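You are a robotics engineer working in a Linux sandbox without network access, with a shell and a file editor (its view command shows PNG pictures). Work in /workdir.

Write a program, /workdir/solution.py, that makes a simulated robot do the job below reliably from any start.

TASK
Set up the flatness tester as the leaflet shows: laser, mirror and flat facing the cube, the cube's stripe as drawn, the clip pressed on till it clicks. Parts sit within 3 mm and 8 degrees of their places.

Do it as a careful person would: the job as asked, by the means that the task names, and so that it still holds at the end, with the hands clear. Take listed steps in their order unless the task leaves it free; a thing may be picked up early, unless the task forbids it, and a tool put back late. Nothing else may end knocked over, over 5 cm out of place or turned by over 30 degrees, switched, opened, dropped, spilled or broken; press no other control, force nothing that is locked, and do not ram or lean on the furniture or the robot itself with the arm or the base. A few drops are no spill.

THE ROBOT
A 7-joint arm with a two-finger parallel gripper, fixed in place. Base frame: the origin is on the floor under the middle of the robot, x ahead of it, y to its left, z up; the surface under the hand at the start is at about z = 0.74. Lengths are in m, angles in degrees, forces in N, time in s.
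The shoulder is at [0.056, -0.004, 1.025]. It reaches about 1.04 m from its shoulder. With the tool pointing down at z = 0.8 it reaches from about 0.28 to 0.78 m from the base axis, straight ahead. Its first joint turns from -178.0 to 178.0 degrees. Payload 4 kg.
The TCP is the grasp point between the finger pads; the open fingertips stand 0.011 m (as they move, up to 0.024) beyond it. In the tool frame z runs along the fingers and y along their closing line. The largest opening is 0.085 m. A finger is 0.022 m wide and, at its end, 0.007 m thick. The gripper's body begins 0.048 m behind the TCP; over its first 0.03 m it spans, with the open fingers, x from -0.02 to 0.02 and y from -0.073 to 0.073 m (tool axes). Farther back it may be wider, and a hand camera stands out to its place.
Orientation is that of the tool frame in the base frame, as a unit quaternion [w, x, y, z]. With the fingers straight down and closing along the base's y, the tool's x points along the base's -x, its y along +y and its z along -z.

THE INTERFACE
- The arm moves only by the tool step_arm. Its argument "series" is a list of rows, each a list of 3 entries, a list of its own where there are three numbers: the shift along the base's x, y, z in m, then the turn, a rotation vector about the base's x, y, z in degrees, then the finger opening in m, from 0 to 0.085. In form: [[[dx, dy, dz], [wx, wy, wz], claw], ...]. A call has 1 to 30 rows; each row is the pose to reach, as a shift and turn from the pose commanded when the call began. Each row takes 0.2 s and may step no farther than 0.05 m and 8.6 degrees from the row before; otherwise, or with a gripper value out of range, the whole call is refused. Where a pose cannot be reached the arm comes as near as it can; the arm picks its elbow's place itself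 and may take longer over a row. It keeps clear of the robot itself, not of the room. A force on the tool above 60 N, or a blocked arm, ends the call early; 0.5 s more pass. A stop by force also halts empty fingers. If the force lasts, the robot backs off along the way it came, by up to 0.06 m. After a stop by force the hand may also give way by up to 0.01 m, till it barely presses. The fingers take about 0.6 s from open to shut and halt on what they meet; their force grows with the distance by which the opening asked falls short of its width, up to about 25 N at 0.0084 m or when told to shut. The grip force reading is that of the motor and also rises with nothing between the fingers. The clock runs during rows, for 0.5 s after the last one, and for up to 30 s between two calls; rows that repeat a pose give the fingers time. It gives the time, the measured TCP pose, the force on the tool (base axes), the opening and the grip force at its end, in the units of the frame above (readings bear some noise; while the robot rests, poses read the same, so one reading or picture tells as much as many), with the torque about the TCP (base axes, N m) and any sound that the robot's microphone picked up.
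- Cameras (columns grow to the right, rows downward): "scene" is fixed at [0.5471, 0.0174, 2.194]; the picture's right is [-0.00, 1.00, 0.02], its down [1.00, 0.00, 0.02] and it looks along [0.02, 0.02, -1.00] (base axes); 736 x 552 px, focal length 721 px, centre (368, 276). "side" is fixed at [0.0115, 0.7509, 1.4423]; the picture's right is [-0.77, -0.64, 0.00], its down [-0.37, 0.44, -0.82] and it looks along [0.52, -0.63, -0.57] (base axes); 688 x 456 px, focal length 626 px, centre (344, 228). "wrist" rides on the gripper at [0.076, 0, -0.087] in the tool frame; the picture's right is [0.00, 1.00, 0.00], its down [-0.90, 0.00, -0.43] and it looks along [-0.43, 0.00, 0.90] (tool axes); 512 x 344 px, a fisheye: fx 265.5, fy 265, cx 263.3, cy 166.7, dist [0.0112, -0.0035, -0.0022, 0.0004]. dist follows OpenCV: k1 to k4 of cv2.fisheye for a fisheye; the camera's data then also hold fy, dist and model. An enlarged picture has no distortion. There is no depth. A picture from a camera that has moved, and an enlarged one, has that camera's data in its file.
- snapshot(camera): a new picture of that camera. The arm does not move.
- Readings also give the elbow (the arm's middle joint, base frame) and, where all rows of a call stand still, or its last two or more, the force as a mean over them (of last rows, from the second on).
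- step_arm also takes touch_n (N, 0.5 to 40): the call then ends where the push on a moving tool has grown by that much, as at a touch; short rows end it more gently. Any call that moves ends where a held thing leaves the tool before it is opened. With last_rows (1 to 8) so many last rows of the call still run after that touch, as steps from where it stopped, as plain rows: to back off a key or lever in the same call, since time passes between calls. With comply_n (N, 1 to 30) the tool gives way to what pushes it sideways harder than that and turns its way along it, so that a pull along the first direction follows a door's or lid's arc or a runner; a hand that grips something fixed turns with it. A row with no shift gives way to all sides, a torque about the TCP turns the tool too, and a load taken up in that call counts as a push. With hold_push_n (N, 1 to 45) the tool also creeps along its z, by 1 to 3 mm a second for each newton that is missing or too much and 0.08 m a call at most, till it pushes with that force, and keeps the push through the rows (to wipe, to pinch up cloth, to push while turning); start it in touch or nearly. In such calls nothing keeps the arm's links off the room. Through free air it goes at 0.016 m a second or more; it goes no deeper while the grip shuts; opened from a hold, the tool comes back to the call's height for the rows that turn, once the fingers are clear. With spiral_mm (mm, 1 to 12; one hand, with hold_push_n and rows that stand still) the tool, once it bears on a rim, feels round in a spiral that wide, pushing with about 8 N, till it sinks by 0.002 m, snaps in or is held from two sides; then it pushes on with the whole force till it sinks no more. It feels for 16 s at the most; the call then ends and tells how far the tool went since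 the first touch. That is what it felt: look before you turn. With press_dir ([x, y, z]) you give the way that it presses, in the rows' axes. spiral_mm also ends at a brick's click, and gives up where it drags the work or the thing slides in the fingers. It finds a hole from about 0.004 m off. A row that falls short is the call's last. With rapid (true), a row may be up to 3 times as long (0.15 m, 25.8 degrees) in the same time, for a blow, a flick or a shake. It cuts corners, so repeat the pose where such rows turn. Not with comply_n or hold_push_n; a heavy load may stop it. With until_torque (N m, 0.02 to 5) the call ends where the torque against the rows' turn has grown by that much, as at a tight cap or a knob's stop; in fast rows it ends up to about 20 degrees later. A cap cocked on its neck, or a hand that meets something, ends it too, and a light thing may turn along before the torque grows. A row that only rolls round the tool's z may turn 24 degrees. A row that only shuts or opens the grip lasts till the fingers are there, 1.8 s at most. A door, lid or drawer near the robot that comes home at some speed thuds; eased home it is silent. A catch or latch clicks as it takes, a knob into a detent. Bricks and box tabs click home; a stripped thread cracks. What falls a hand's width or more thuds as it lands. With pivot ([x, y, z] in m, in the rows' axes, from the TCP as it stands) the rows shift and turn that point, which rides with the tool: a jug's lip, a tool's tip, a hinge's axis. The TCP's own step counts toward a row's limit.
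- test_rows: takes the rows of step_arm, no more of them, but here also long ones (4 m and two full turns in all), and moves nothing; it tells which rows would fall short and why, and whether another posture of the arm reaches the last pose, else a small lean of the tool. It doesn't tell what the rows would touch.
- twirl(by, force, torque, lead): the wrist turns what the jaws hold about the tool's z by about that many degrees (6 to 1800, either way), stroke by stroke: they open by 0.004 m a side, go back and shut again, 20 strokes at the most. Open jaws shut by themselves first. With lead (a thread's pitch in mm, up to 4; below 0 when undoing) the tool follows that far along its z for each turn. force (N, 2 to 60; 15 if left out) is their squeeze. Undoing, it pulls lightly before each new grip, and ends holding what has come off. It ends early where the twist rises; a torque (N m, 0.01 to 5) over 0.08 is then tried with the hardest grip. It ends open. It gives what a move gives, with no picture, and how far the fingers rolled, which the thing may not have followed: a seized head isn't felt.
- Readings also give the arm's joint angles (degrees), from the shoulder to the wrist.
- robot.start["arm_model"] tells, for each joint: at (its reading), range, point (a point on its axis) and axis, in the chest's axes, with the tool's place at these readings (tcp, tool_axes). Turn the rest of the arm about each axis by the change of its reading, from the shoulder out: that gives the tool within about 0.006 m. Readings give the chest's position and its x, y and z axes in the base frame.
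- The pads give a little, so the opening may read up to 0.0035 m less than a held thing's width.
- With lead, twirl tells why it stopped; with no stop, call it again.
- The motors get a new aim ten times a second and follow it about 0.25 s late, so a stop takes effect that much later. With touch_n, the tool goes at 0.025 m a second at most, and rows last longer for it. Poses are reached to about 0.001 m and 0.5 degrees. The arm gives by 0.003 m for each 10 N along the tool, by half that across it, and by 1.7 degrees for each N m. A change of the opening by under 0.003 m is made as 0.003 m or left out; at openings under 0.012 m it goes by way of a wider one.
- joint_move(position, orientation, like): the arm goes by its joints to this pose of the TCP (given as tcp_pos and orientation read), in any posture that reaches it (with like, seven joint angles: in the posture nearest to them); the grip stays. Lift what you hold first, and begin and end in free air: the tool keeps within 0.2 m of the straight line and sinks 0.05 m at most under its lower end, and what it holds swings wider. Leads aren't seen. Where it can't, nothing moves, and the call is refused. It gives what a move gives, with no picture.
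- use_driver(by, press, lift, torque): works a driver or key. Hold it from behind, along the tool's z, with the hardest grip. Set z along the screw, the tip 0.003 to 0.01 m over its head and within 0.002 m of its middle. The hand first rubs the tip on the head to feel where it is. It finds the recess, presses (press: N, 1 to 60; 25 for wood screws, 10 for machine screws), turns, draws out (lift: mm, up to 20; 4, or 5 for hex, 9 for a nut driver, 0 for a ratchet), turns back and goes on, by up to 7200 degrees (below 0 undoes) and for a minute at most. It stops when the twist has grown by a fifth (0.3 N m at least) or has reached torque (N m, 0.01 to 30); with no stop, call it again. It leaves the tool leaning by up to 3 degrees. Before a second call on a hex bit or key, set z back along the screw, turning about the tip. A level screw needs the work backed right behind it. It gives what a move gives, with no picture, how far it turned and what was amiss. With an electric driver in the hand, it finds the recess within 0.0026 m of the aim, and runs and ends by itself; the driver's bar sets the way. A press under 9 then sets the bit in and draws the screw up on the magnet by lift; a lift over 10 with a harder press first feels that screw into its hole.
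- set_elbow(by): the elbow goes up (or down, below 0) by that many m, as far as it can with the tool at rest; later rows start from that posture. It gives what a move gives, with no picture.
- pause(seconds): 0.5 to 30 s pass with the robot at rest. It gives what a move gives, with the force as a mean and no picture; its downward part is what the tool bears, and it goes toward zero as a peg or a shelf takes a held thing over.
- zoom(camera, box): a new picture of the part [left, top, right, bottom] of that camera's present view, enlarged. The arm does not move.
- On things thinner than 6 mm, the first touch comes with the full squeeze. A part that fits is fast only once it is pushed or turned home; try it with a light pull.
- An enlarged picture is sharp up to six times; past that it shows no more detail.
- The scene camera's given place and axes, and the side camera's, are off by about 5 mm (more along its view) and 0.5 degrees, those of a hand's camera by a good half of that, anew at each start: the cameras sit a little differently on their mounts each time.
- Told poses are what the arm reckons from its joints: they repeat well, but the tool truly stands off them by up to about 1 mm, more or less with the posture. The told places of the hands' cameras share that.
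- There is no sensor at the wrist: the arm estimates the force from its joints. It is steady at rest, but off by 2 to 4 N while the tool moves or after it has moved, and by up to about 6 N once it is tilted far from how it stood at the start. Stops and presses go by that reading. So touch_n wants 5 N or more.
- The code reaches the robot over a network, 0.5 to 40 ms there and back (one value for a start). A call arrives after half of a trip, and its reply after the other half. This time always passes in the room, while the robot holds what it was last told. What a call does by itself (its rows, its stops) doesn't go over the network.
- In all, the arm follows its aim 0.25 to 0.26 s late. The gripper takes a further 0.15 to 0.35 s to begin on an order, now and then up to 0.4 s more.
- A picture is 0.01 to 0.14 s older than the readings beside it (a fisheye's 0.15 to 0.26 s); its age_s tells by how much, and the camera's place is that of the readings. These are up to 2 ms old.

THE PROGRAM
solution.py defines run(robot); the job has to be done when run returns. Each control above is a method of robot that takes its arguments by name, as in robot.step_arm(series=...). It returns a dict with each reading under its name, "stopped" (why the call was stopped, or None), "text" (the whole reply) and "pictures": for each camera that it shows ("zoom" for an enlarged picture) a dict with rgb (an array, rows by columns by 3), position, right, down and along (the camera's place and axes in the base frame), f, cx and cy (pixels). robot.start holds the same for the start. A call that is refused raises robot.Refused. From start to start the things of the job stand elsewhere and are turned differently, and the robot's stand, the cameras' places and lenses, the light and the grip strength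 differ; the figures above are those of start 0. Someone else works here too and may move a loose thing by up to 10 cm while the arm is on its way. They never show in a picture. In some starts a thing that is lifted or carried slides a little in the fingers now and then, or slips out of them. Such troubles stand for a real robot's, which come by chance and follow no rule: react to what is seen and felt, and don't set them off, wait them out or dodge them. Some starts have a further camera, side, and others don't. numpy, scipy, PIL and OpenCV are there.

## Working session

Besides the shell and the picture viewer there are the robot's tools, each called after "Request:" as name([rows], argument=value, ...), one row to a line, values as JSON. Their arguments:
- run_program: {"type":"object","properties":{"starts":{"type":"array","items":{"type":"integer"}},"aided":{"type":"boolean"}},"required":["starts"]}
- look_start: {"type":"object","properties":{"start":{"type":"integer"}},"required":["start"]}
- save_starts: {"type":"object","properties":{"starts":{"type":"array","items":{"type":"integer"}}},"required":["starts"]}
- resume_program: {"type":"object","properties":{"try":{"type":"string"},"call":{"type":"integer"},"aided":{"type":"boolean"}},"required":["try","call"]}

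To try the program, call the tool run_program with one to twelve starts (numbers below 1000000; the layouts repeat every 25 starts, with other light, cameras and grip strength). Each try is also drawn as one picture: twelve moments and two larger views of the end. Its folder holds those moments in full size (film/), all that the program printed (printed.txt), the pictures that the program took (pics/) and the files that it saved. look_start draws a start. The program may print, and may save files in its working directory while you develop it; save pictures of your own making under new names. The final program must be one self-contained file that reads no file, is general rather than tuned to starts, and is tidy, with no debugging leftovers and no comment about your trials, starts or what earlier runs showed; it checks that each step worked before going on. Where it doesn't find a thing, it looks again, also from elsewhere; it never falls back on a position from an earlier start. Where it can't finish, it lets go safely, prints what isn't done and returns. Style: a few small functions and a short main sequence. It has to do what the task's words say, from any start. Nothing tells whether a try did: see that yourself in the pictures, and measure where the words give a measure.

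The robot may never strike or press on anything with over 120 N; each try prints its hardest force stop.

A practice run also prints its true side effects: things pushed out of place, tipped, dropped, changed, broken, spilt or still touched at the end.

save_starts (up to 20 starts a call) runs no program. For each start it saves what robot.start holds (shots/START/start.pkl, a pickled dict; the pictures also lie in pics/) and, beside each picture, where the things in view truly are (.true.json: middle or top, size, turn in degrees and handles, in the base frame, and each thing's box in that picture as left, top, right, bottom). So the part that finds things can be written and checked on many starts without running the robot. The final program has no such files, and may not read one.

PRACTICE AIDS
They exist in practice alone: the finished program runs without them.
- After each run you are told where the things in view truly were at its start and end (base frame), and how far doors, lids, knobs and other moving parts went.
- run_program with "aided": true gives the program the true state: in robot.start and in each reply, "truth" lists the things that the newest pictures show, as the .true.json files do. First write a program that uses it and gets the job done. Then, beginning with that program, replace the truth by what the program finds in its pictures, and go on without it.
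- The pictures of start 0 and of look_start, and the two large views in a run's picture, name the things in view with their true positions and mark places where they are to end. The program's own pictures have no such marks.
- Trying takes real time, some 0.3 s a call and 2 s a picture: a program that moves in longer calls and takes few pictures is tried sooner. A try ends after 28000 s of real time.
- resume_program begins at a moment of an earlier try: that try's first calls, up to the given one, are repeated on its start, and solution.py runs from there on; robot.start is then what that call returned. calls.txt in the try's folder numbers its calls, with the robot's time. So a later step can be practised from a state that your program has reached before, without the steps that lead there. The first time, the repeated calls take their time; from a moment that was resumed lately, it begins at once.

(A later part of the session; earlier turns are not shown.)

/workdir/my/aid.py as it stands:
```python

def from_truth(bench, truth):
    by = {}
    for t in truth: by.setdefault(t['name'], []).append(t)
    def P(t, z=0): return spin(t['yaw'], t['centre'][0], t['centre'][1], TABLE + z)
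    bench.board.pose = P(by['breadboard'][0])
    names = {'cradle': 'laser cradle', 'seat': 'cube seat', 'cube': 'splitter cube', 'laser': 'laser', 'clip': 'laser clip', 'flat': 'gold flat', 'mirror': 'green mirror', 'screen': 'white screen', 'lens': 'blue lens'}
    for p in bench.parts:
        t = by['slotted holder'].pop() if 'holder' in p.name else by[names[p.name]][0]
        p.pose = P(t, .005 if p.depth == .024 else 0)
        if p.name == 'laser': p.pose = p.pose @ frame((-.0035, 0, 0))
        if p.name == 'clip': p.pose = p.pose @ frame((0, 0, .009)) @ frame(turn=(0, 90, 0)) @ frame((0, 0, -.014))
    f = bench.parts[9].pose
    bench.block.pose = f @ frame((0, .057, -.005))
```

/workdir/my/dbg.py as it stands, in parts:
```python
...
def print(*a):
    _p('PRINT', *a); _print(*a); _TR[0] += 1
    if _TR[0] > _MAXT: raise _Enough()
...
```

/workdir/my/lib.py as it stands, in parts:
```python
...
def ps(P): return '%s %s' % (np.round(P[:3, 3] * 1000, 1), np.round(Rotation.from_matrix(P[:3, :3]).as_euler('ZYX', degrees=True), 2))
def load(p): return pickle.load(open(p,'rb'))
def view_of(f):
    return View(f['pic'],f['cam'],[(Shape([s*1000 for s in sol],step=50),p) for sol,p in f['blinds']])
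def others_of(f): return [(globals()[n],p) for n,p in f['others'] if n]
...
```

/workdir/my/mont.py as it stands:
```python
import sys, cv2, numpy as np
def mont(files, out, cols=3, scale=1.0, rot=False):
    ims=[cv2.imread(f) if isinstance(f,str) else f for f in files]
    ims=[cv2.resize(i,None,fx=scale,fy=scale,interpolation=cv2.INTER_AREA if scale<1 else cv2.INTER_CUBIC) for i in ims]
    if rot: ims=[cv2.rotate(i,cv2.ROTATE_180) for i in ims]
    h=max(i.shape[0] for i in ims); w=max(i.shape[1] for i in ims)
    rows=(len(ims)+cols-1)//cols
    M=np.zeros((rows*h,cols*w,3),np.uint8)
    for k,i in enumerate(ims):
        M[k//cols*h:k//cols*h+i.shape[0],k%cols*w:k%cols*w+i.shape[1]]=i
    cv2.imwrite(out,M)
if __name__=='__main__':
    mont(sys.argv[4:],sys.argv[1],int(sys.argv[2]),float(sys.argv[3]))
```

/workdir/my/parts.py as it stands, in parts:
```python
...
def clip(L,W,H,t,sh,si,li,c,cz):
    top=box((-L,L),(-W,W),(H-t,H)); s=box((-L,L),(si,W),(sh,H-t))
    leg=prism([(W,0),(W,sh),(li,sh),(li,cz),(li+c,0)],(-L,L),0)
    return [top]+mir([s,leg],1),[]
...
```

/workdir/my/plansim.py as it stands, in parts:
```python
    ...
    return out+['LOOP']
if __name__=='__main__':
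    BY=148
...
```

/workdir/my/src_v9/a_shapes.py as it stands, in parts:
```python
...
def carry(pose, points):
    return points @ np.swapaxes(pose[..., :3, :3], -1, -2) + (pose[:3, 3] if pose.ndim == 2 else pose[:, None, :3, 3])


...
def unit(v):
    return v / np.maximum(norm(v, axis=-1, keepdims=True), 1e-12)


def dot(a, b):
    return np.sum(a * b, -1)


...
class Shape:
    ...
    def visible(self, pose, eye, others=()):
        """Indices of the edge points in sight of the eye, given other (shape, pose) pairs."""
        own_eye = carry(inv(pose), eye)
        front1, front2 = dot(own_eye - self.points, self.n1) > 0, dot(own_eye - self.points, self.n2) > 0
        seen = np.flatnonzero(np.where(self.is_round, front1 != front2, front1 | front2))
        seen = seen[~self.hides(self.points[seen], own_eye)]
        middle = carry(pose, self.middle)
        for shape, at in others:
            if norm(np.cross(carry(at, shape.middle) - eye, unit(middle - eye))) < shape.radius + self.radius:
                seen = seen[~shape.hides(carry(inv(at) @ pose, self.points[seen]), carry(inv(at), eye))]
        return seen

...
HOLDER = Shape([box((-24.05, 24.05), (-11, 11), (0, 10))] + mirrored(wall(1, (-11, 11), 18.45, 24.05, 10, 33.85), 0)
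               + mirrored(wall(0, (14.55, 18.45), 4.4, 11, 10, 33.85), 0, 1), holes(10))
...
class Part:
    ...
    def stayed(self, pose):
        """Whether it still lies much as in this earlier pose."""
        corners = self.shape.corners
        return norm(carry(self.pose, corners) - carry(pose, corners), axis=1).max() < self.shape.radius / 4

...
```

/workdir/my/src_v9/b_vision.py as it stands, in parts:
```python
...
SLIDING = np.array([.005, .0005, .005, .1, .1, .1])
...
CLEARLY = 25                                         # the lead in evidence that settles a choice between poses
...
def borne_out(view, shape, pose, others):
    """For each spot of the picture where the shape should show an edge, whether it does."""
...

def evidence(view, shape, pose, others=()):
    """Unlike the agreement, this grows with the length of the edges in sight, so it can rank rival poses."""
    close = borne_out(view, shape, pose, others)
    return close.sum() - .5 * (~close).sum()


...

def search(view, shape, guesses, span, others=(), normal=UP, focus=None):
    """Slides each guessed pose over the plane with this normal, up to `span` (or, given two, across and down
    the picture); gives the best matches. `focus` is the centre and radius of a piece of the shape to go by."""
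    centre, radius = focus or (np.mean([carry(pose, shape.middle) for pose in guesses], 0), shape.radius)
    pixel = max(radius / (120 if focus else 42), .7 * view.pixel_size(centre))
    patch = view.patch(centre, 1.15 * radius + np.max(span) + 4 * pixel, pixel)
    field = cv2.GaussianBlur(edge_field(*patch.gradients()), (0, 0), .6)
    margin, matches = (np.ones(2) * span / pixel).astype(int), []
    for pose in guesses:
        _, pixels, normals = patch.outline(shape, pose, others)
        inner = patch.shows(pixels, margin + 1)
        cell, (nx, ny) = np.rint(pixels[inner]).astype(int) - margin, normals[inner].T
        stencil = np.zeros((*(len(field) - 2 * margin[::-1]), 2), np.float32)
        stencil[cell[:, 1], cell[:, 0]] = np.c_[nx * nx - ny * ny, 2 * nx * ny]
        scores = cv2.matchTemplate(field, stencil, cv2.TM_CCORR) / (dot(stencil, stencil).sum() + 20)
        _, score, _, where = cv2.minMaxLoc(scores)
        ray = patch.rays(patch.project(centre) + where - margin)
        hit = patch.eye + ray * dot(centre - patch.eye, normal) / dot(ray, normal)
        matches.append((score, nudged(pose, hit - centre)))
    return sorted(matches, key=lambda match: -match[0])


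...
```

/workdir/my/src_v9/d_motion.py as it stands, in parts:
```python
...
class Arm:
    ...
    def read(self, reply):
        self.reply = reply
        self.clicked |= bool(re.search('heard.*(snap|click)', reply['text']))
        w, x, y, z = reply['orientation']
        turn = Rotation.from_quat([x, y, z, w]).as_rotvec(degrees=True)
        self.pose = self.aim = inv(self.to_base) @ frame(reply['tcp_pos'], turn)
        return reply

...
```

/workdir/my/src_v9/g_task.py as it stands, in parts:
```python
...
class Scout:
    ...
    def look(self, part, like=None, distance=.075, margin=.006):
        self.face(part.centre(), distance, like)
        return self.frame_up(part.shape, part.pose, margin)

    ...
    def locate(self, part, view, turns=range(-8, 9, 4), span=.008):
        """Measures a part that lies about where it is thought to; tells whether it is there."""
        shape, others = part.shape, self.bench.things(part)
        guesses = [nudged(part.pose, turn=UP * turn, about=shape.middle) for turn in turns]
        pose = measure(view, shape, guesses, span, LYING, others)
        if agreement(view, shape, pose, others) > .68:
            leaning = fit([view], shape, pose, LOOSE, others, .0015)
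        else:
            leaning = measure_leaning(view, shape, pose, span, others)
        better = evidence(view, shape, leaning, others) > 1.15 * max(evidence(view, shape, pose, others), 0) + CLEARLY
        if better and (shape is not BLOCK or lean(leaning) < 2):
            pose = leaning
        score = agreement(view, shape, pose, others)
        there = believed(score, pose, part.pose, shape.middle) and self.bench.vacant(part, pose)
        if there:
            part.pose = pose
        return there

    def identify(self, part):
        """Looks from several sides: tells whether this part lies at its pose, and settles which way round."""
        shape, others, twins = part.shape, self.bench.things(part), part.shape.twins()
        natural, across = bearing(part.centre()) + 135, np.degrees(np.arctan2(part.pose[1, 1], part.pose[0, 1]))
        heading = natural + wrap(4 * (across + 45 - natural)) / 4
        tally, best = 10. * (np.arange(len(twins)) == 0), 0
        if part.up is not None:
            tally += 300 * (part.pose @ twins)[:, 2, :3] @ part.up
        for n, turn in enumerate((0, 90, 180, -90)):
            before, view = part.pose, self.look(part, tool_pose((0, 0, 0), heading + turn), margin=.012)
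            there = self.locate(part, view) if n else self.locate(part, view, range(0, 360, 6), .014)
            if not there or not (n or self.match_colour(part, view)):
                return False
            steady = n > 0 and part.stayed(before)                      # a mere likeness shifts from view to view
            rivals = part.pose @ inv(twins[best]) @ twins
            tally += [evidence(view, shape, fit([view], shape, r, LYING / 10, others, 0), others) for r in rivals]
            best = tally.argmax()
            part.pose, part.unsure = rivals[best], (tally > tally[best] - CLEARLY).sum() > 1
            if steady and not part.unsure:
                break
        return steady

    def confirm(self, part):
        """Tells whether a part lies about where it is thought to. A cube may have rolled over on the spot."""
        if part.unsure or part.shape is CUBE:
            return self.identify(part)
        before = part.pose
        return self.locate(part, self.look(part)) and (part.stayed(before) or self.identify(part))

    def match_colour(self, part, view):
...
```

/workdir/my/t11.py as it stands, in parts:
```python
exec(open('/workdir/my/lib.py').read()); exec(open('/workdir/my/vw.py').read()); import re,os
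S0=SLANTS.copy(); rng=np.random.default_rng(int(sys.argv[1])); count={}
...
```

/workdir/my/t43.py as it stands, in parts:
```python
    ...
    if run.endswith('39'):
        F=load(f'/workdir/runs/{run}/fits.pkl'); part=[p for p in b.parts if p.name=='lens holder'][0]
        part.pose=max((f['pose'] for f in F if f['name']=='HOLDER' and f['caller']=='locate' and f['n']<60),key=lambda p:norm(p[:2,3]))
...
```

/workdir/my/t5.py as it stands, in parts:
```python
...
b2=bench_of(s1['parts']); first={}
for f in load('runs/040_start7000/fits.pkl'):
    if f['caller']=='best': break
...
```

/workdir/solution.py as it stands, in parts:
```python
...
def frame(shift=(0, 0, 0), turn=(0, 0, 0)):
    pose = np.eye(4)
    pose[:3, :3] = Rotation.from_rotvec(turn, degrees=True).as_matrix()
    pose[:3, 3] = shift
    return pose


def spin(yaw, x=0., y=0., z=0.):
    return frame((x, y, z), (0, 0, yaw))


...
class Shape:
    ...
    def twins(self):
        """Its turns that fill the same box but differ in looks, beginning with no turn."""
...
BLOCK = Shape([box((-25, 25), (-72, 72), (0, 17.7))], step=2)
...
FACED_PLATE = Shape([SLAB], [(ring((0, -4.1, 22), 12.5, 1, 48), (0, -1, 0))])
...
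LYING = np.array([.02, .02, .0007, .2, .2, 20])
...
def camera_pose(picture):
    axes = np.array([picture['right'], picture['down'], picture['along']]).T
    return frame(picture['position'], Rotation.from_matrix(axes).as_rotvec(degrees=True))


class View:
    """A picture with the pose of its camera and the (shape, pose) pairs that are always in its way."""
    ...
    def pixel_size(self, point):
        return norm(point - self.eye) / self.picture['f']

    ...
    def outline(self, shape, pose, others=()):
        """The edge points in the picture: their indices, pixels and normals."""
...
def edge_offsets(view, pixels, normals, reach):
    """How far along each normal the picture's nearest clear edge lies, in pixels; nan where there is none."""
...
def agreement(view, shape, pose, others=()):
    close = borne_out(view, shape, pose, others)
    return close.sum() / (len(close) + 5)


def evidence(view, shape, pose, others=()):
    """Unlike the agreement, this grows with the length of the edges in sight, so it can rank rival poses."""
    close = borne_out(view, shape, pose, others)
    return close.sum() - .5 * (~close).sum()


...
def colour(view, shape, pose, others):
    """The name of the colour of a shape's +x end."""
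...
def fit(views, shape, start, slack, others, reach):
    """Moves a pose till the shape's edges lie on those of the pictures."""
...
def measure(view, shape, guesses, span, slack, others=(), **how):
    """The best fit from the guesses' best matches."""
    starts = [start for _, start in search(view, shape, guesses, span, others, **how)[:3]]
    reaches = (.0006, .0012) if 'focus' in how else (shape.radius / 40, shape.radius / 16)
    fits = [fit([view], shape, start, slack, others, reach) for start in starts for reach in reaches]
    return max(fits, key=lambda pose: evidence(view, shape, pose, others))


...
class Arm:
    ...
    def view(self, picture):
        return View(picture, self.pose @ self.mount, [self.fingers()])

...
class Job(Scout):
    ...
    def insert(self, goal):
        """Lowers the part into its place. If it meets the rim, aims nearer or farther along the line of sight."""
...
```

View /workdir/my/m2.png

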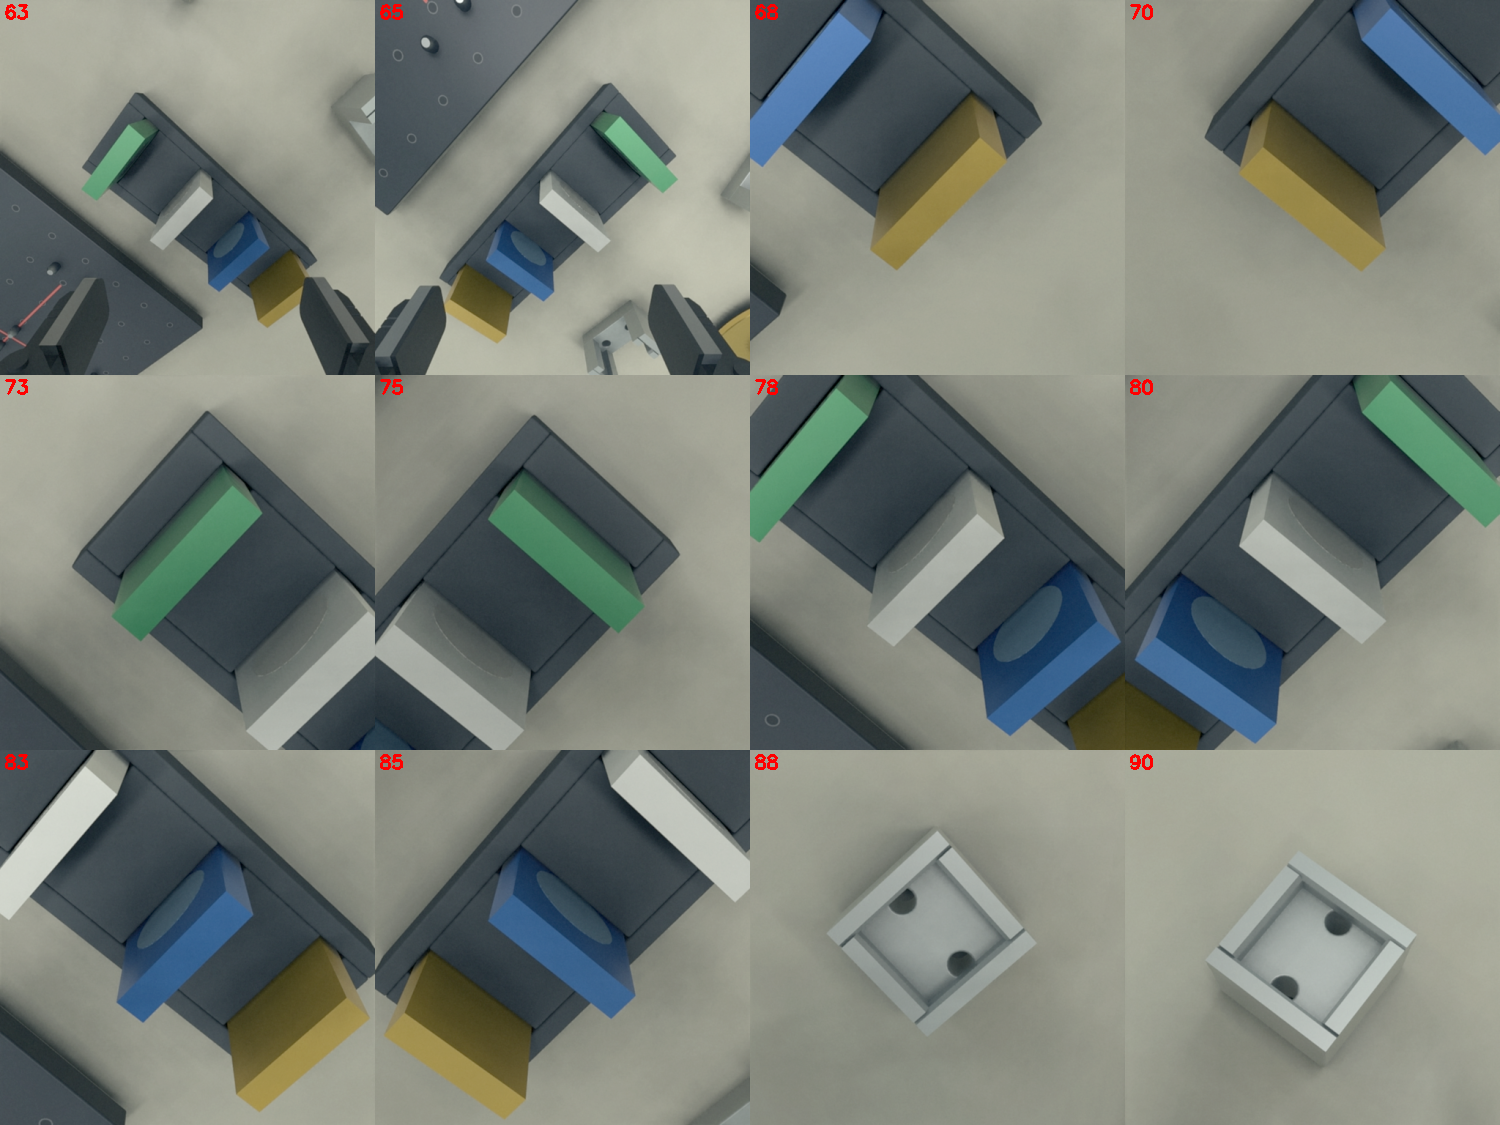

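```bash
cd /workdir && cat my/lib.py | head -40; cat runs/043_start13006/pics/073_zoom.json; cat > my/t60.py <<'E'
import json,sys
sys.path.insert(0,'/workdir')
from solution import *
np.set_printoptions(precision=2,suppress=True,linewidth=200)
def pic(run,n):
    import glob
    f=glob.glob(f'/workdir/runs/{run}/pics/{n:03d}_*.json')[0]
    p=json.load(open(f)); p['rgb']=cv2.imread(f[:-4]+'png')[...,::-1].copy()
    return View(p,camera_pose(p))
def draw(view, shape, pose, others):
    im = cv2.resize(np.ascontiguousarray(view.rgb[..., ::-1]), None, fx=1, fy=1)
    im = np.clip(255 * (im / 255.) ** .7, 0, 255).astype(np.uint8)
    seen, px, n = view.outline(shape, pose, others)
    ok = np.abs(edge_offsets(view, px, n, 3)) < max(.8, .00025 / view.pixel_size(pose[:3, 3]))
    for p, o in zip(px, ok): cv2.circle(im, tuple(np.rint((p) * 16).astype(int)), 16, (0, 255, 0) if o else (0, 0, 255), -1, cv2.LINE_AA, 4)
    return im
if __name__=='__main__':
    from mont import mont
    true=spin(-88,.734,-.227,.745); tw=FACED_PLATE.twins(); print(len(tw)); ims=[]
    for n in (73,75):
        v=pic('043_start13006',n); print(v.rgb.shape)
        blk=measure(v,BLOCK,[spin(-88,.677,-.229,.74)],.008,LYING)
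        pose=measure(v,FACED_PLATE,[true@spin(t) for t in range(-8,9,4)],.008,LYING*[1,1,5,1,1,1],[(BLOCK,spin(-88,.677,-.229,.74))])
        off=pose[:3,3]-true[:3,3]; others=[(BLOCK,frame(off)@spin(-88,.677,-.229,.74))]
        print(n,off*1000,agreement(v,FACED_PLATE,pose,others),[colour(v,FACED_PLATE,pose@spin(t),others) for t in (0,180)])
        for t in tw:
            r=fit([v],FACED_PLATE,pose@t,LYING/10,others,0)
            print('  ',Rotation.from_matrix(t[:3,:3]).as_rotvec(degrees=True),evidence(v,FACED_PLATE,r,others),agreement(v,FACED_PLATE,r,others))
            ims.append(cv2.resize(draw(v,FACED_PLATE,r,others),(375,375),interpolation=cv2.INTER_AREA))
    mont(ims,'/workdir/my/m2.png',4)
E
cd my && python3 t60.py
```

```text
import pickle,sys,time,json,glob
exec(''.join(open(f).read() for f in sorted(glob.glob('/workdir/src/*.py'))))
np.set_printoptions(precision=2, suppress=True, linewidth=200)
def ps(P): return '%s %s' % (np.round(P[:3, 3] * 1000, 1), np.round(Rotation.from_matrix(P[:3, :3]).as_euler('ZYX', degrees=True), 2))
def load(p): return pickle.load(open(p,'rb'))
def view_of(f):
    return View(f['pic'],f['cam'],[(Shape([s*1000 for s in sol],step=50),p) for sol,p in f['blinds']])
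def others_of(f): return [(globals()[n],p) for n,p in f['others'] if n]
def draw(view, shape, pose, others=(), k=1.5):
    im = cv2.resize(np.ascontiguousarray(view.rgb[..., ::-1]), None, fx=k, fy=k, interpolation=cv2.INTER_CUBIC)
    im = np.clip(255 * (im / 255.) ** .7, 0, 255).astype(np.uint8)
    seen, px, n = view.outline(shape, pose, others)
    ok = np.abs(edge_offsets(view, px, n, 3)) < max(.8, .00025 / view.pixel_size(pose[:3, 3]))
    for p, o in zip(px, ok): cv2.circle(im, tuple(np.rint(((p + .5) * k - .5) * 16).astype(int)), 14, (0, 255, 0) if o else (0, 0, 255), -1, cv2.LINE_AA, 4)
    return im
sys.path.insert(0,'/workdir/my')
from mont import mont
def survey_of(st, told=False):
    s=load(f'/workdir/runs/012_start{st}/survey.pkl'); sh=Shape(finger_boxes(.085,.085),step=50)
    return s,[View(d['pic'],d['tool']@s['told' if told else 'mount'],[(sh,d['tool'])]) for d in s['views']]
exec(open('/workdir/my/aid.py').read())
def hm_image(H,top=.12):
    im=cv2.applyColorMap(np.clip((H-TABLE)/top*255,0,255).astype(np.uint8),cv2.COLORMAP_TURBO); return im
{"position": [0.7574, -0.2504, 0.9378], "right": [-0.7193, -0.6947, -0.0023], "down": [-0.6694, 0.6922, 0.2696], "along": [-0.1858, 0.1954, -0.963], "f": 1027.9, "cx": 254.8, "cy": 299.1, "age_s": 0.194}4
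(512, 512, 3)
73 [-0.17  2.32  0.92] 0.8990825688073395 ['green', 'green']
   [0. 0. 0.] 95.0 0.8990825688073395
   [  0.   0. 180.] 97.5 0.7419354838709677
   [180.   0.   0.] 93.5 0.7697841726618705
   [  0. 180.   0.] 84.0 0.8877551020408163
(512, 512, 3)
75 [-1.89  2.65  1.01] 0.9259259259259259 ['green', 'green']
   [0. 0. 0.] 98.5 0.9259259259259259
   [  0.   0. 180.] 97.5 0.7341772151898734
   [180.   0.   0.] 97.0 0.7801418439716312
   [  0. 180.   0.] 90.5 0.9381443298969072
```

View /workdir/my/m2.png

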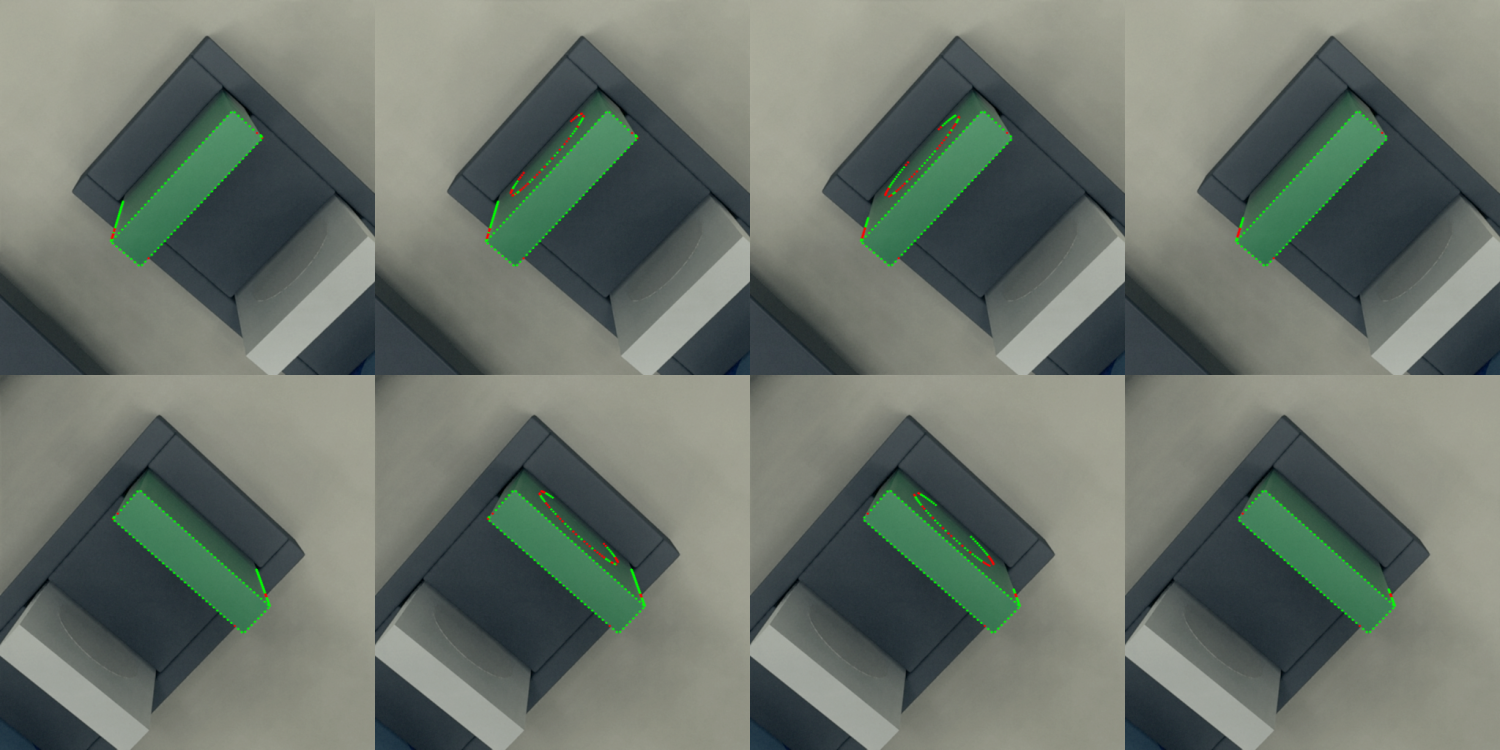

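```bash
cd /workdir && ls runs/*/fits.pkl | wc -l; ls -d runs/*/fits.pkl | sed 's/runs\///;s/\/fits.pkl//' | tr '\n' ' '; cat > my/t61.py <<'E'
exec(open('/workdir/my/lib.py').read())
import os
runs=sorted(glob.glob('/workdir/runs/0[2-4]*/fits.pkl'))[int(sys.argv[1])::2]
out=[]
for r in runs:
    try: L=load(r)
    except Exception as e: continue
    for f in L:
        if f['name']!='FACED_PLATE' or f['score']<.5 or f['caller'] not in ('locate','best'): continue
        v=view_of(f); o=others_of(f); P=f['pose']
        eye=carry(inv(P),v.eye)-np.array([0,0,.022]); c=-eye[1]/norm(eye)      # >0: the disk's side is seen
        R=P@spin(180); vis=P if c>0 else R
        seen,px,nn=v.outline(FACED_PLATE,vis,o); m=FACED_PLATE.is_mark[seen]
        if m.sum()<5: continue
        pixel=v.pixel_size(vis[:3,3])
        hit=(abs(edge_offsets(v,px[m],nn[m],max(3,.0006/pixel)))<max(.8,.00018/pixel)).mean()
        e=[evidence(v,FACED_PLATE,fit([v],FACED_PLATE,q,LYING/10 if f['caller']=='locate' else SLIDING/10,o,0),o) for q in (P,R)]
        out.append((r.split('/')[3],f['n'],f['caller'],colour(v,FACED_PLATE,P,o),c,hit,m.sum(),e[0]-e[1],f['score']))
pickle.dump(out,open(f'/workdir/my/t61_{sys.argv[1]}.pkl','wb'))
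E
cd my; time (python3 t61.py 0 & python3 t61.py 1; wait); python3 - <<'E'
import pickle,numpy as np
o=sum((pickle.load(open(f'/workdir/my/t61_{i}.pkl','rb')) for i in (0,1)),[])
print(len(o))
for col in ('gold','green'):
  for lo,hi in ((-1,-.5),(-.5,-.4),(-.4,-.3),(-.3,-.25),(-.25,-.2),(-.2,-.15),(-.15,-.1),(-.1,0),(0,.1),(.1,.15),(.15,.2),(.2,.25),(.25,.3),(.3,.4),(.4,.5),(.5,1)):
    s=[x for x in o if x[3]==col and lo<=x[4]<hi]
    if s: print(col,(lo,hi),len(s),'hit',np.percentile([x[5] for x in s],[0,10,50,90,100]).round(2),'lead',np.percentile([x[7] for x in s],[0,10,50,90,100]).round(0))
E
```

```text
82
007_start0 008_start0 011_start1 011_start10 011_start11 011_start2 011_start3 011_start4 011_start5 011_start6 011_start7 011_start8 011_start9 013_start0 013_start11 013_start3 013_start4 013_start5 013_start6 014_start0 014_start3 015_start0 015_start3 016_start3 017_start3 018_start1 018_start10 018_start11 018_start2 018_start29 018_start7 018_start8 018_start9 019_start1 019_start10 019_start11 019_start3 020_start25 020_start27 020_start28 020_start30 020_start31 020_start32 020_start33 020_start36 023_start26 023_start27 023_start28 023_start29 023_start34 023_start35 023_start55 023_start57 028_start147 028_start39 028_start47 029_start147 029_start39 029_start47 029_start72 032_start72 033_start64 033_start67 033_start69 033_start72 033_start73 033_start97 034_start75 034_start76 034_start77 034_start79 034_start81 034_start83 034_start84 034_start85 034_start87 034_start88 034_start90 040_start7000 041_start7000 042_start2 042_start9 644
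gold (-1, -0.5) 44 hit [0.   0.   0.02 0.08 0.27] lead [ 3. 29. 40. 43. 45.]
gold (-0.5, -0.4) 38 hit [0.   0.02 0.12 0.21 0.4 ] lead [-14.   7.  20.  40.  42.]
gold (-0.4, -0.3) 64 hit [0.   0.   0.09 0.24 0.82] lead [-40.   5.  26.  40.  42.]
gold (-0.3, -0.25) 61 hit [0.04 0.09 0.15 0.24 0.79] lead [-44.   0.  10.  20.  30.]
gold (-0.25, -0.2) 33 hit [0.04 0.11 0.18 0.24 0.73] lead [-36.   1.   9.  23.  31.]
gold (-0.2, -0.15) 19 hit [0.02 0.06 0.15 0.27 0.3 ] lead [ 2.  8. 14. 29. 32.]
gold (-0.15, -0.1) 1 hit [0.36 0.36 0.36 0.36 0.36] lead [-6. -6. -6. -6. -6.]
gold (-0.1, 0) 2 hit [0.86 0.87 0.92 0.98 0.99] lead [-8. -8. -6. -5. -4.]
gold (0, 0.1) 5 hit [0.81 0.82 0.87 0.94 0.98] lead [ 4.  5. 10. 33. 38.]
gold (0.1, 0.15) 2 hit [0.91 0.92 0.92 0.92 0.92] lead [52. 53. 58. 63. 64.]
gold (0.15, 0.2) 2 hit [0.73 0.74 0.79 0.85 0.86] lead [45. 46. 48. 50. 50.]
gold (0.2, 0.25) 6 hit [0.22 0.25 0.74 0.8  0.82] lead [-6. -1. 40. 42. 42.]
gold (0.25, 0.3) 20 hit [0.18 0.21 0.77 0.94 0.96] lead [-12.  -3.  41.  72.  73.]
gold (0.3, 0.4) 3 hit [0.72 0.74 0.83 0.93 0.96] lead [46. 47. 48. 72. 78.]
gold (0.4, 0.5) 4 hit [0.79 0.79 0.82 0.87 0.88] lead [40. 46. 63. 67. 68.]
gold (0.5, 1) 2 hit [1. 1. 1. 1. 1.] lead [80. 80. 80. 81. 81.]
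green (-1, -0.5) 44 hit [0.   0.   0.06 0.19 0.32] lead [-2. 13. 34. 43. 44.]
green (-0.5, -0.4) 43 hit [0.   0.   0.08 0.25 0.92] lead [-61.   3.  24.  40.  44.]
green (-0.4, -0.3) 53 hit [0.   0.02 0.1  0.23 0.43] lead [-17.   7.  22.  37.  42.]
green (-0.3, -0.25) 40 hit [0.01 0.08 0.17 0.29 0.96] lead [-52.   0.  10.  25.  36.]
green (-0.25, -0.2) 30 hit [0.05 0.09 0.21 0.33 0.45] lead [-30.  -7.   5.  22.  29.]
green (-0.2, -0.15) 9 hit [0.13 0.2  0.26 0.48 0.59] lead [-34. -14.   2.  10.  14.]
green (-0.15, -0.1) 3 hit [0.16 0.19 0.31 0.33 0.33] lead [-3. -2.  0.  3.  4.]
green (-0.1, 0) 4 hit [0.45 0.5  0.6  0.81 0.89] lead [-14. -12.  -6.  -1.  -1.]
green (0, 0.1) 2 hit [0.43 0.47 0.61 0.75 0.79] lead [ 6.  7. 10. 14. 14.]
green (0.1, 0.15) 9 hit [0.27 0.31 0.36 0.89 1.  ] lead [ 0.  1.  4. 45. 51.]
green (0.15, 0.2) 8 hit [0.22 0.25 0.69 1.   1.  ] lead [-4. -4. 30. 68. 70.]
green (0.2, 0.25) 21 hit [0.06 0.26 0.74 0.88 0.92] lead [-30.   0.  38.  54.  58.]
green (0.25, 0.3) 26 hit [0.18 0.26 0.91 0.95 0.96] lead [-6. -0. 48. 64. 68.]
green (0.3, 0.4) 22 hit [0.   0.21 0.96 0.99 1.  ] lead [-37.  -7.  72.  80.  82.]
green (0.4, 0.5) 6 hit [0.91 0.93 0.97 0.98 0.99] lead [56. 58. 70. 80. 83.]
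green (0.5, 1) 6 hit [0.94 0.97 1.   1.   1.  ] lead [64. 64. 82. 86. 86.]
real	0m20.445s
user	0m32.602s
sys	0m2.886s
```

```bash
cd /workdir && cp -r src my/src_v10 && python3 - <<'E'
def sub(p,old,new):
    s=open(p).read(); assert s.count(old)==1,(p,old,s.count(old)); open(p,'w').write(s.replace(old,new))
sub('src/a_shapes.py','''        front1, front2 = dot(own_eye - self.points, self.n1) > 0, dot(own_eye - self.points, self.n2) > 0
''','''        sight, grazing = unit(own_eye - self.points), .12 * self.is_mark        # a mark seen edge-on tells nothing
        front1, front2 = dot(sight, self.n1) > grazing, dot(sight, self.n2) > grazing
''')
sub('src/b_vision.py','''def evidence(view, shape, pose, others=()):
    """Unlike the agreement, this grows with the length of the edges in sight, so it can rank rival poses."""
    close = borne_out(view, shape, pose, others)
    return close.sum() - .5 * (~close).sum()
''','''def evidence(view, shape, pose, others=(), against=.5):
    """Unlike the agreement, this grows with the length of the edges in sight, so it can rank rival poses."""
    close = borne_out(view, shape, pose, others)
    return close.sum() - against * (~close).sum()
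''')
sub('src/b_vision.py','''def search(view, shape, guesses, span,''','''def weigh_ways(view, shape, ways, others):
    """The evidence for each way round that a shape may lie. A plate's disk shows well, so its absence weighs more."""
    fits = [fit([view], shape, way, LYING / 10, others, 0) for way in ways]
    return [evidence(view, shape, pose, others, 1.3 if shape is FACED_PLATE else .5) for pose in fits]


def search(view, shape, guesses, span,''')
sub('src/g_task.py','''            tally += [evidence(view, shape, fit([view], shape, r, LYING / 10, others, 0), others) for r in rivals]
''','''            tally += weigh_ways(view, shape, rivals, others)
''')
sub('src/g_task.py','''        if there:
            part.pose = pose
        return there
''','''        if there:
            part.pose = pose
        if there and 180 not in part.turns:
            as_thought, turned_about = weigh_ways(view, shape, (pose, pose @ spin(180)), others)
            part.unsure |= turned_about > as_thought + CLEARLY
        return there
''')
sub('src/g_task.py','''        return self.locate(part, self.look(part)) and (part.stayed(before) or self.identify(part))
''','''        return self.locate(part, self.look(part)) and (part.stayed(before) and not part.unsure or self.identify(part))
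''')
E
my/build.sh; awk 'length>120' solution.py
cat > my/t62.py <<'E'
exec(open('/workdir/my/lib.py').read())
runs=sorted(glob.glob('/workdir/runs/0[2-4]*/fits.pkl'))[int(sys.argv[1])::2]
out=[]
for r in runs:
    try: L=load(r)
    except Exception as e: continue
    for name in ('FACED_PLATE','LASER'):
      S=globals()[name]
      F=[f for f in L if f['name']==name and f['score']>.4 and f['caller']=='locate']
      for i,f in enumerate(F):
        v=view_of(f); o=others_of(f); P=f['pose']
        same=[g for g in F[i:] if norm(carry(g['pose'],S.middle*(0,1,1))-carry(P,S.middle*(0,1,1)))<.005]
        right=same[-1]['pose'][:3,0]@P[:3,0]>0
        eye=carry(inv(P),v.eye)-np.array([0,0,.022]); c=-eye[1]/norm(eye)
        a,b=weigh_ways(v,S,(P,P@spin(180)),o)
        out.append((r.split('/')[3],f['n'],name,colour(v,S,P,o),c if right else -c,(a-b)*(1 if right else -1),right,f['score'],P[2,3]))
pickle.dump(out,open(f'/workdir/my/t62_{sys.argv[1]}.pkl','wb'))
E
cd my; time (python3 t62.py 0 & python3 t62.py 1; wait); python3 - <<'E'
import pickle,numpy as np
o=sum((pickle.load(open(f'/workdir/my/t62_{i}.pkl','rb')) for i in (0,1)),[])
print(len(o))
for col in ('gold','green'):
  for lo,hi in ((-1,-.4),(-.4,-.3),(-.3,-.2),(-.2,-.12),(-.12,.12),(.12,.2),(.2,.3),(.3,1)):
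    s=[x for x in o if x[2]!='LASER' and x[3]==col and lo<=x[4]<hi]
    if s: print(col,(lo,hi),len(s),'lead',np.percentile([x[5] for x in s],[0,5,50,90,100]).round(0))
s=[x for x in o if x[2]=='LASER']; print('laser',len(s),np.percentile([x[5] for x in s],[0,1,5,50,90,100]).round(0))
for x in o:
    if x[5]<-5: print(x)
E
python3 - <<'E'
import sys; sys.path.insert(0,'/workdir/my')
from t60 import *
true=spin(-88,.734,-.227,.745)
for n in (73,75,326):
    v=pic('043_start13006',n)
    pose=measure(v,FACED_PLATE,[true@spin(t) for t in range(-8,9,4)],.008,LYING*[1,1,5,1,1,1],[(BLOCK,spin(-88,.677,-.229,.74))])
    off=pose[:3,3]-true[:3,3]; others=[(BLOCK,frame(off)@spin(-88,.677,-.229,.74))]
    print(n,weigh_ways(v,FACED_PLATE,(pose,pose@spin(180)),others))
true=spin(-3,.714,-.135,.766)
for n in (338,347,359):
    v=pic('043_start13006',n); H=spin(-3,.714,-.135,.756)
    pose=measure(v,FACED_PLATE,[true@spin(t) for t in range(-8,9,4)],.008,LYING*[1,1,5,1,1,1],[(HOLDER,H)])
    off=pose[:3,3]-true[:3,3]; others=[(HOLDER,frame(off)@H)]
    print(n,off*1000,weigh_ways(v,FACED_PLATE,(pose,pose@spin(180)),others))
E
```

```text
1693 solution.py
1045
gold (-1, -0.4) 26 lead [13. 40. 55. 72. 74.]
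gold (-0.4, -0.3) 43 lead [ 30.  34.  69.  94. 100.]
gold (-0.3, -0.2) 100 lead [21. 28. 45. 64. 87.]
gold (-0.2, -0.12) 20 lead [20. 39. 59. 82. 86.]
gold (-0.12, 0.12) 18 lead [-2. -2.  0.  0.  0.]
gold (0.12, 0.2) 3 lead [ 0.  3. 34. 41. 43.]
gold (0.2, 0.3) 20 lead [24. 25. 36. 70. 72.]
gold (0.3, 1) 8 lead [26. 28. 47. 68. 78.]
green (-1, -0.4) 27 lead [19. 37. 56. 73. 77.]
green (-0.4, -0.3) 52 lead [ 17.  37.  74.  97. 103.]
green (-0.3, -0.2) 68 lead [17. 23. 38. 63. 94.]
green (-0.2, -0.12) 16 lead [ 0. -0. 29. 39. 51.]
green (-0.12, 0.12) 13 lead [-2. -1.  0.  0.  1.]
green (0.12, 0.2) 10 lead [-15. -10.  12.  67.  70.]
green (0.2, 0.3) 44 lead [-84.  -6.  41.  58.  66.]
green (0.3, 1) 31 lead [-99. -11.  68.  81.  83.]
laser 529 [-14.   0.   4.  14.  25.  36.]
('023_start55', 19, 'LASER', 'dark', np.float64(0.10775646436205631), np.float64(-13.5), np.False_, np.float64(0.6270718232044199), np.float64(0.7380649505748361))
('033_start69', 14, 'FACED_PLATE', 'green', np.float64(0.24616385977092656), np.float64(-7.699999999999989), np.True_, np.float64(0.8051948051948052), np.float64(0.7454876969658645))
('034_start77', 14, 'FACED_PLATE', 'green', np.float64(0.1460707397375093), np.float64(-14.600000000000009), np.True_, np.float64(0.7469135802469136), np.float64(0.7447569637946237))
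('034_start77', 93, 'FACED_PLATE', 'green', np.float64(0.31636736555893213), np.float64(-48.80000000000001), np.True_, np.float64(0.7243243243243244), np.float64(0.7433728505023666))
('034_start77', 97, 'FACED_PLATE', 'green', np.float64(0.3534826384341976), np.float64(-99.39999999999999), np.True_, np.float64(0.6260869565217392), np.float64(0.7654109889026135))
('034_start77', 133, 'FACED_PLATE', 'green', np.float64(0.20237402353648237), np.float64(-84.39999999999999), np.True_, np.float64(0.6398305084745762), np.float64(0.7660587559941898))
('034_start77', 57, 'LASER', 'gold', np.float64(0.05034563530898327), np.float64(-6.5), np.True_, np.float64(0.5071225071225072), np.float64(0.7754761767381885))
('034_start90', 9, 'FACED_PLATE', 'white', np.float64(0.1808553175681389), np.float64(-19.299999999999997), np.True_, np.float64(0.7623762376237624), np.float64(0.7454861486778623))
('034_start85', 13, 'FACED_PLATE', 'green', np.float64(0.2781049756128398), np.float64(-8.699999999999989), np.True_, np.float64(0.8038277511961722), np.float64(0.7451681008059461))
73 [np.float64(90.2), np.float64(78.5)]
75 [np.float64(96.1), np.float64(71.3)]
326 [np.float64(128.7), np.float64(94.69999999999999)]
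338 [-2.07  1.76  2.02] [np.float64(131.5), np.float64(43.599999999999994)]
347 [-1.63  1.57  3.49] [np.float64(128.2), np.float64(60.3)]
359 [-2.05  2.44  0.37] [np.float64(139.7), np.float64(66.1)]
real	0m31.639s
user	0m59.020s
sys	0m1.895s
```

```bash
cd /workdir && cat > my/t63.py <<'E'
exec(open('/workdir/my/lib.py').read())
ims=[]
for run,ns in (('034_start77',(14,15,93,97,133)),('033_start69',(13,14,15,16)),('034_start85',(12,13,14))):
    L=load(f'/workdir/runs/{run}/fits.pkl')
    for f in L:
        if f['n'] in ns:
            v=view_of(f); o=others_of(f); S=globals()[f['name']]
            im=cv2.resize(draw(v,S,f['pose'],o),(375,375),interpolation=cv2.INTER_AREA)
            cv2.putText(im,'%s %d %s'%(run[4:],f['n'],f['caller']),(4,18),0,.6,(0,0,255),2); ims.append(im)
            print(run,f['n'],f['caller'],f['name'],ps(f['pose']),np.round(weigh_ways(v,S,(f['pose'],f['pose']@spin(180)),o)))
mont(ims,'/workdir/my/m2.png',4)
E
cd my; python3 t63.py; cat ../runs/034_start77/printed.txt; ls ../runs/034_start77 | grep -v jpg
```

```text
034_start77 14 locate FACED_PLATE [ 788.9 -127.6  744.8] [86.76  0.02 -0.06] [81. 96.]
034_start77 15 locate CLEAR_PLATE [ 751.1 -125.9  744.9] [86.9   0.23 -0.2 ] [159. 159.]
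034_start77 93 locate FACED_PLATE [ 788.2 -127.1  743.4] [86.66 -0.04  0.13] [ 74. 123.]
034_start77 97 locate FACED_PLATE [738.1 -45.3 765.4] [-177.04   -0.03    0.29] [ 40. 139.]
034_start77 133 locate FACED_PLATE [738.6 -45.5 766.1] [-177.05   -0.04    0.27] [ 46. 130.]
033_start69 13 locate FACED_PLATE [ 614.1 -220.1  745.4] [-87.9   -0.    -0.05] [110.  74.]
033_start69 14 locate FACED_PLATE [ 613.8 -219.5  745.5] [-87.92   0.03  -0.19] [134. 142.]
033_start69 15 locate CLEAR_PLATE [ 576.  -220.8  744.8] [92.22  0.16 -0.31] [162. 162.]
033_start69 16 locate CLEAR_PLATE [ 576.4 -221.   746.1] [91.98  0.01 -0.12] [174. 174.]
034_start85 12 locate FACED_PLATE [ 577.  -256.   745.1] [-118.82   -0.08    0.02] [113.  76.]
034_start85 13 locate FACED_PLATE [ 576.7 -256.3  745.2] [-118.77    0.06   -0.  ] [120. 129.]
034_start85 14 locate CLEAR_PLATE [ 543.8 -238.4  745.5] [61.43  0.27 -0.21] [166. 170.]
The flatness tester is set up.
calls.txt
end.pkl
film
film.png
fits.pkl
log.txt
pics
printed.txt
solution.py
survey1.pkl
```

View /workdir/my/m2.png

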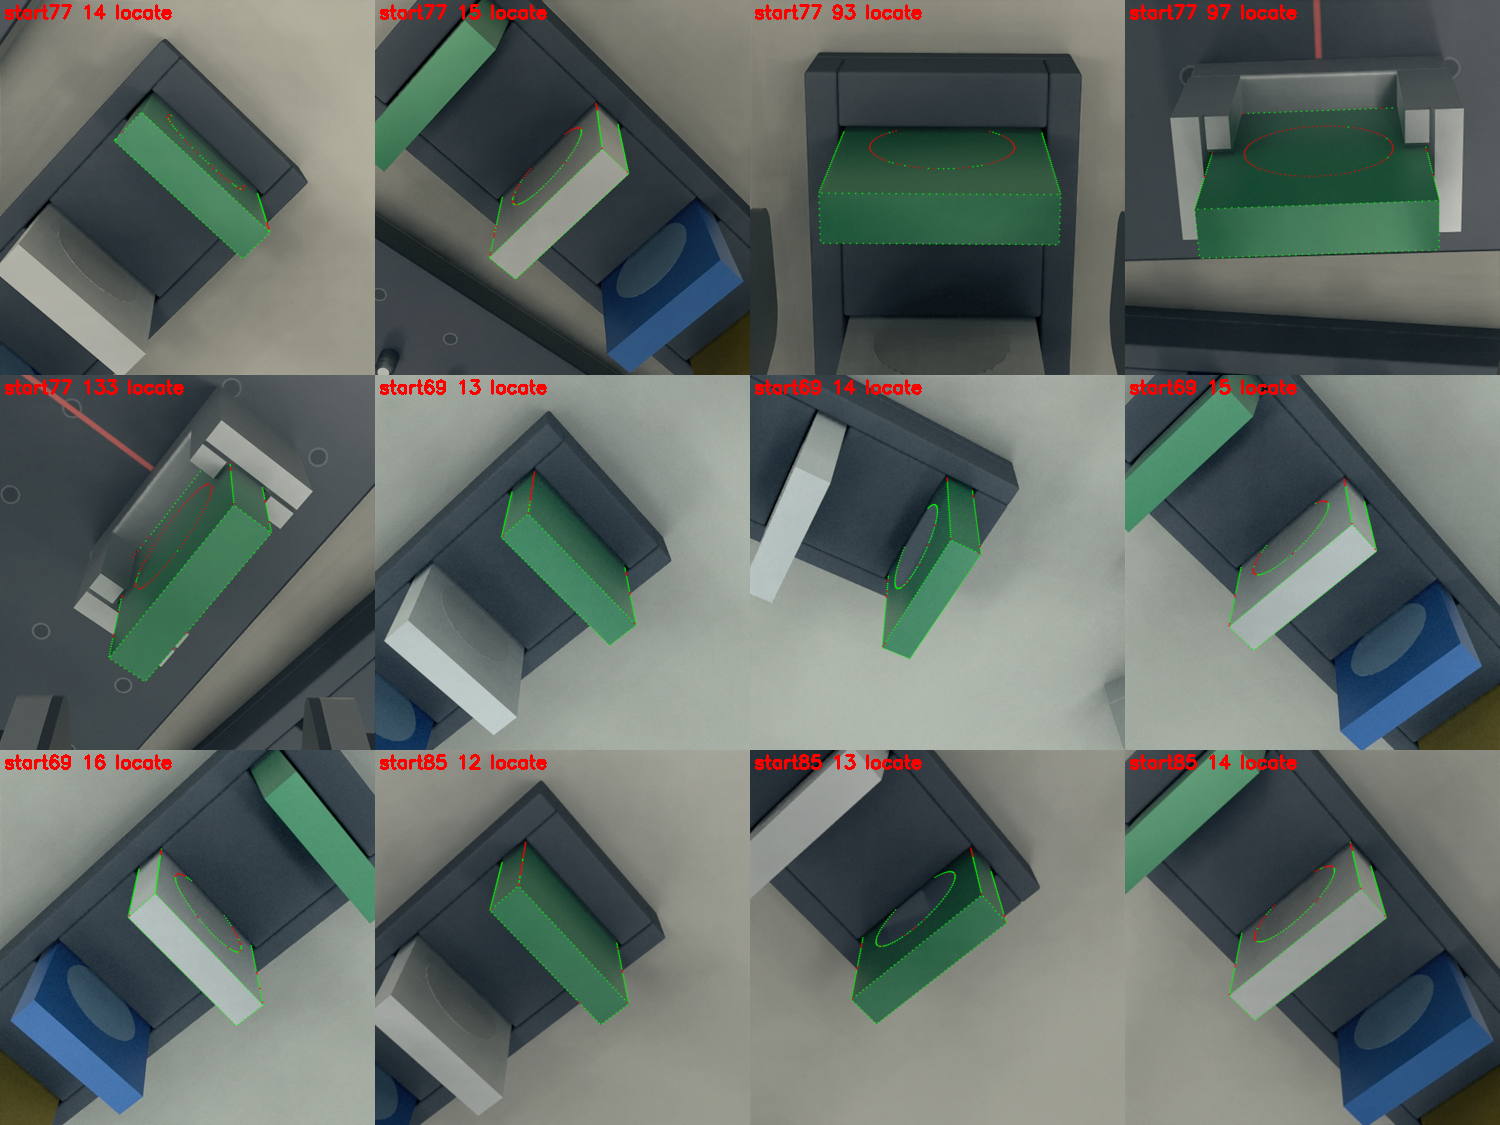

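```bash
cd /workdir && cat > my/t64.py <<'E'
exec(open('/workdir/my/lib.py').read())
ims=[]
for run,ns in (('033_start69',(14,)),('034_start85',(13,))):
    L=load(f'/workdir/runs/{run}/fits.pkl')
    for f in L:
        if f['n'] in ns:
            v=view_of(f); o=others_of(f); S=globals()[f['name']]
            for P in (f['pose'],f['pose']@spin(180)):
                Q=fit([v],S,P,LYING/10,o,0)
                for R in (P,Q):
                    c=borne_out(v,S,R,o); print(run,ps(R),c.sum(),(~c).sum())
                im=draw(v,S,Q,o)[130:630,130:630]; ims.append(cv2.resize(im,(700,700)))
mont(ims,'/workdir/my/m2.png',2)
E
cd my; python3 t64.py
```

```text
033_start69 [ 613.8 -219.5  745.5] [-87.92   0.03  -0.19] 186 40
033_start69 [ 613.8 -219.5  745.5] [-87.92   0.03  -0.19] 186 40
033_start69 [ 613.8 -219.5  745.5] [92.08 -0.03  0.19] 157 10
033_start69 [ 613.8 -219.5  745.5] [92.12 -0.03  0.19] 156 11
034_start85 [ 576.7 -256.3  745.2] [-118.77    0.06   -0.  ] 168 36
034_start85 [ 576.7 -256.3  745.2] [-118.77    0.06   -0.01] 168 37
034_start85 [ 576.7 -256.3  745.2] [61.23 -0.06  0.  ] 139 8
034_start85 [ 576.7 -256.3  745.2] [61.24 -0.06  0.  ] 139 8
```

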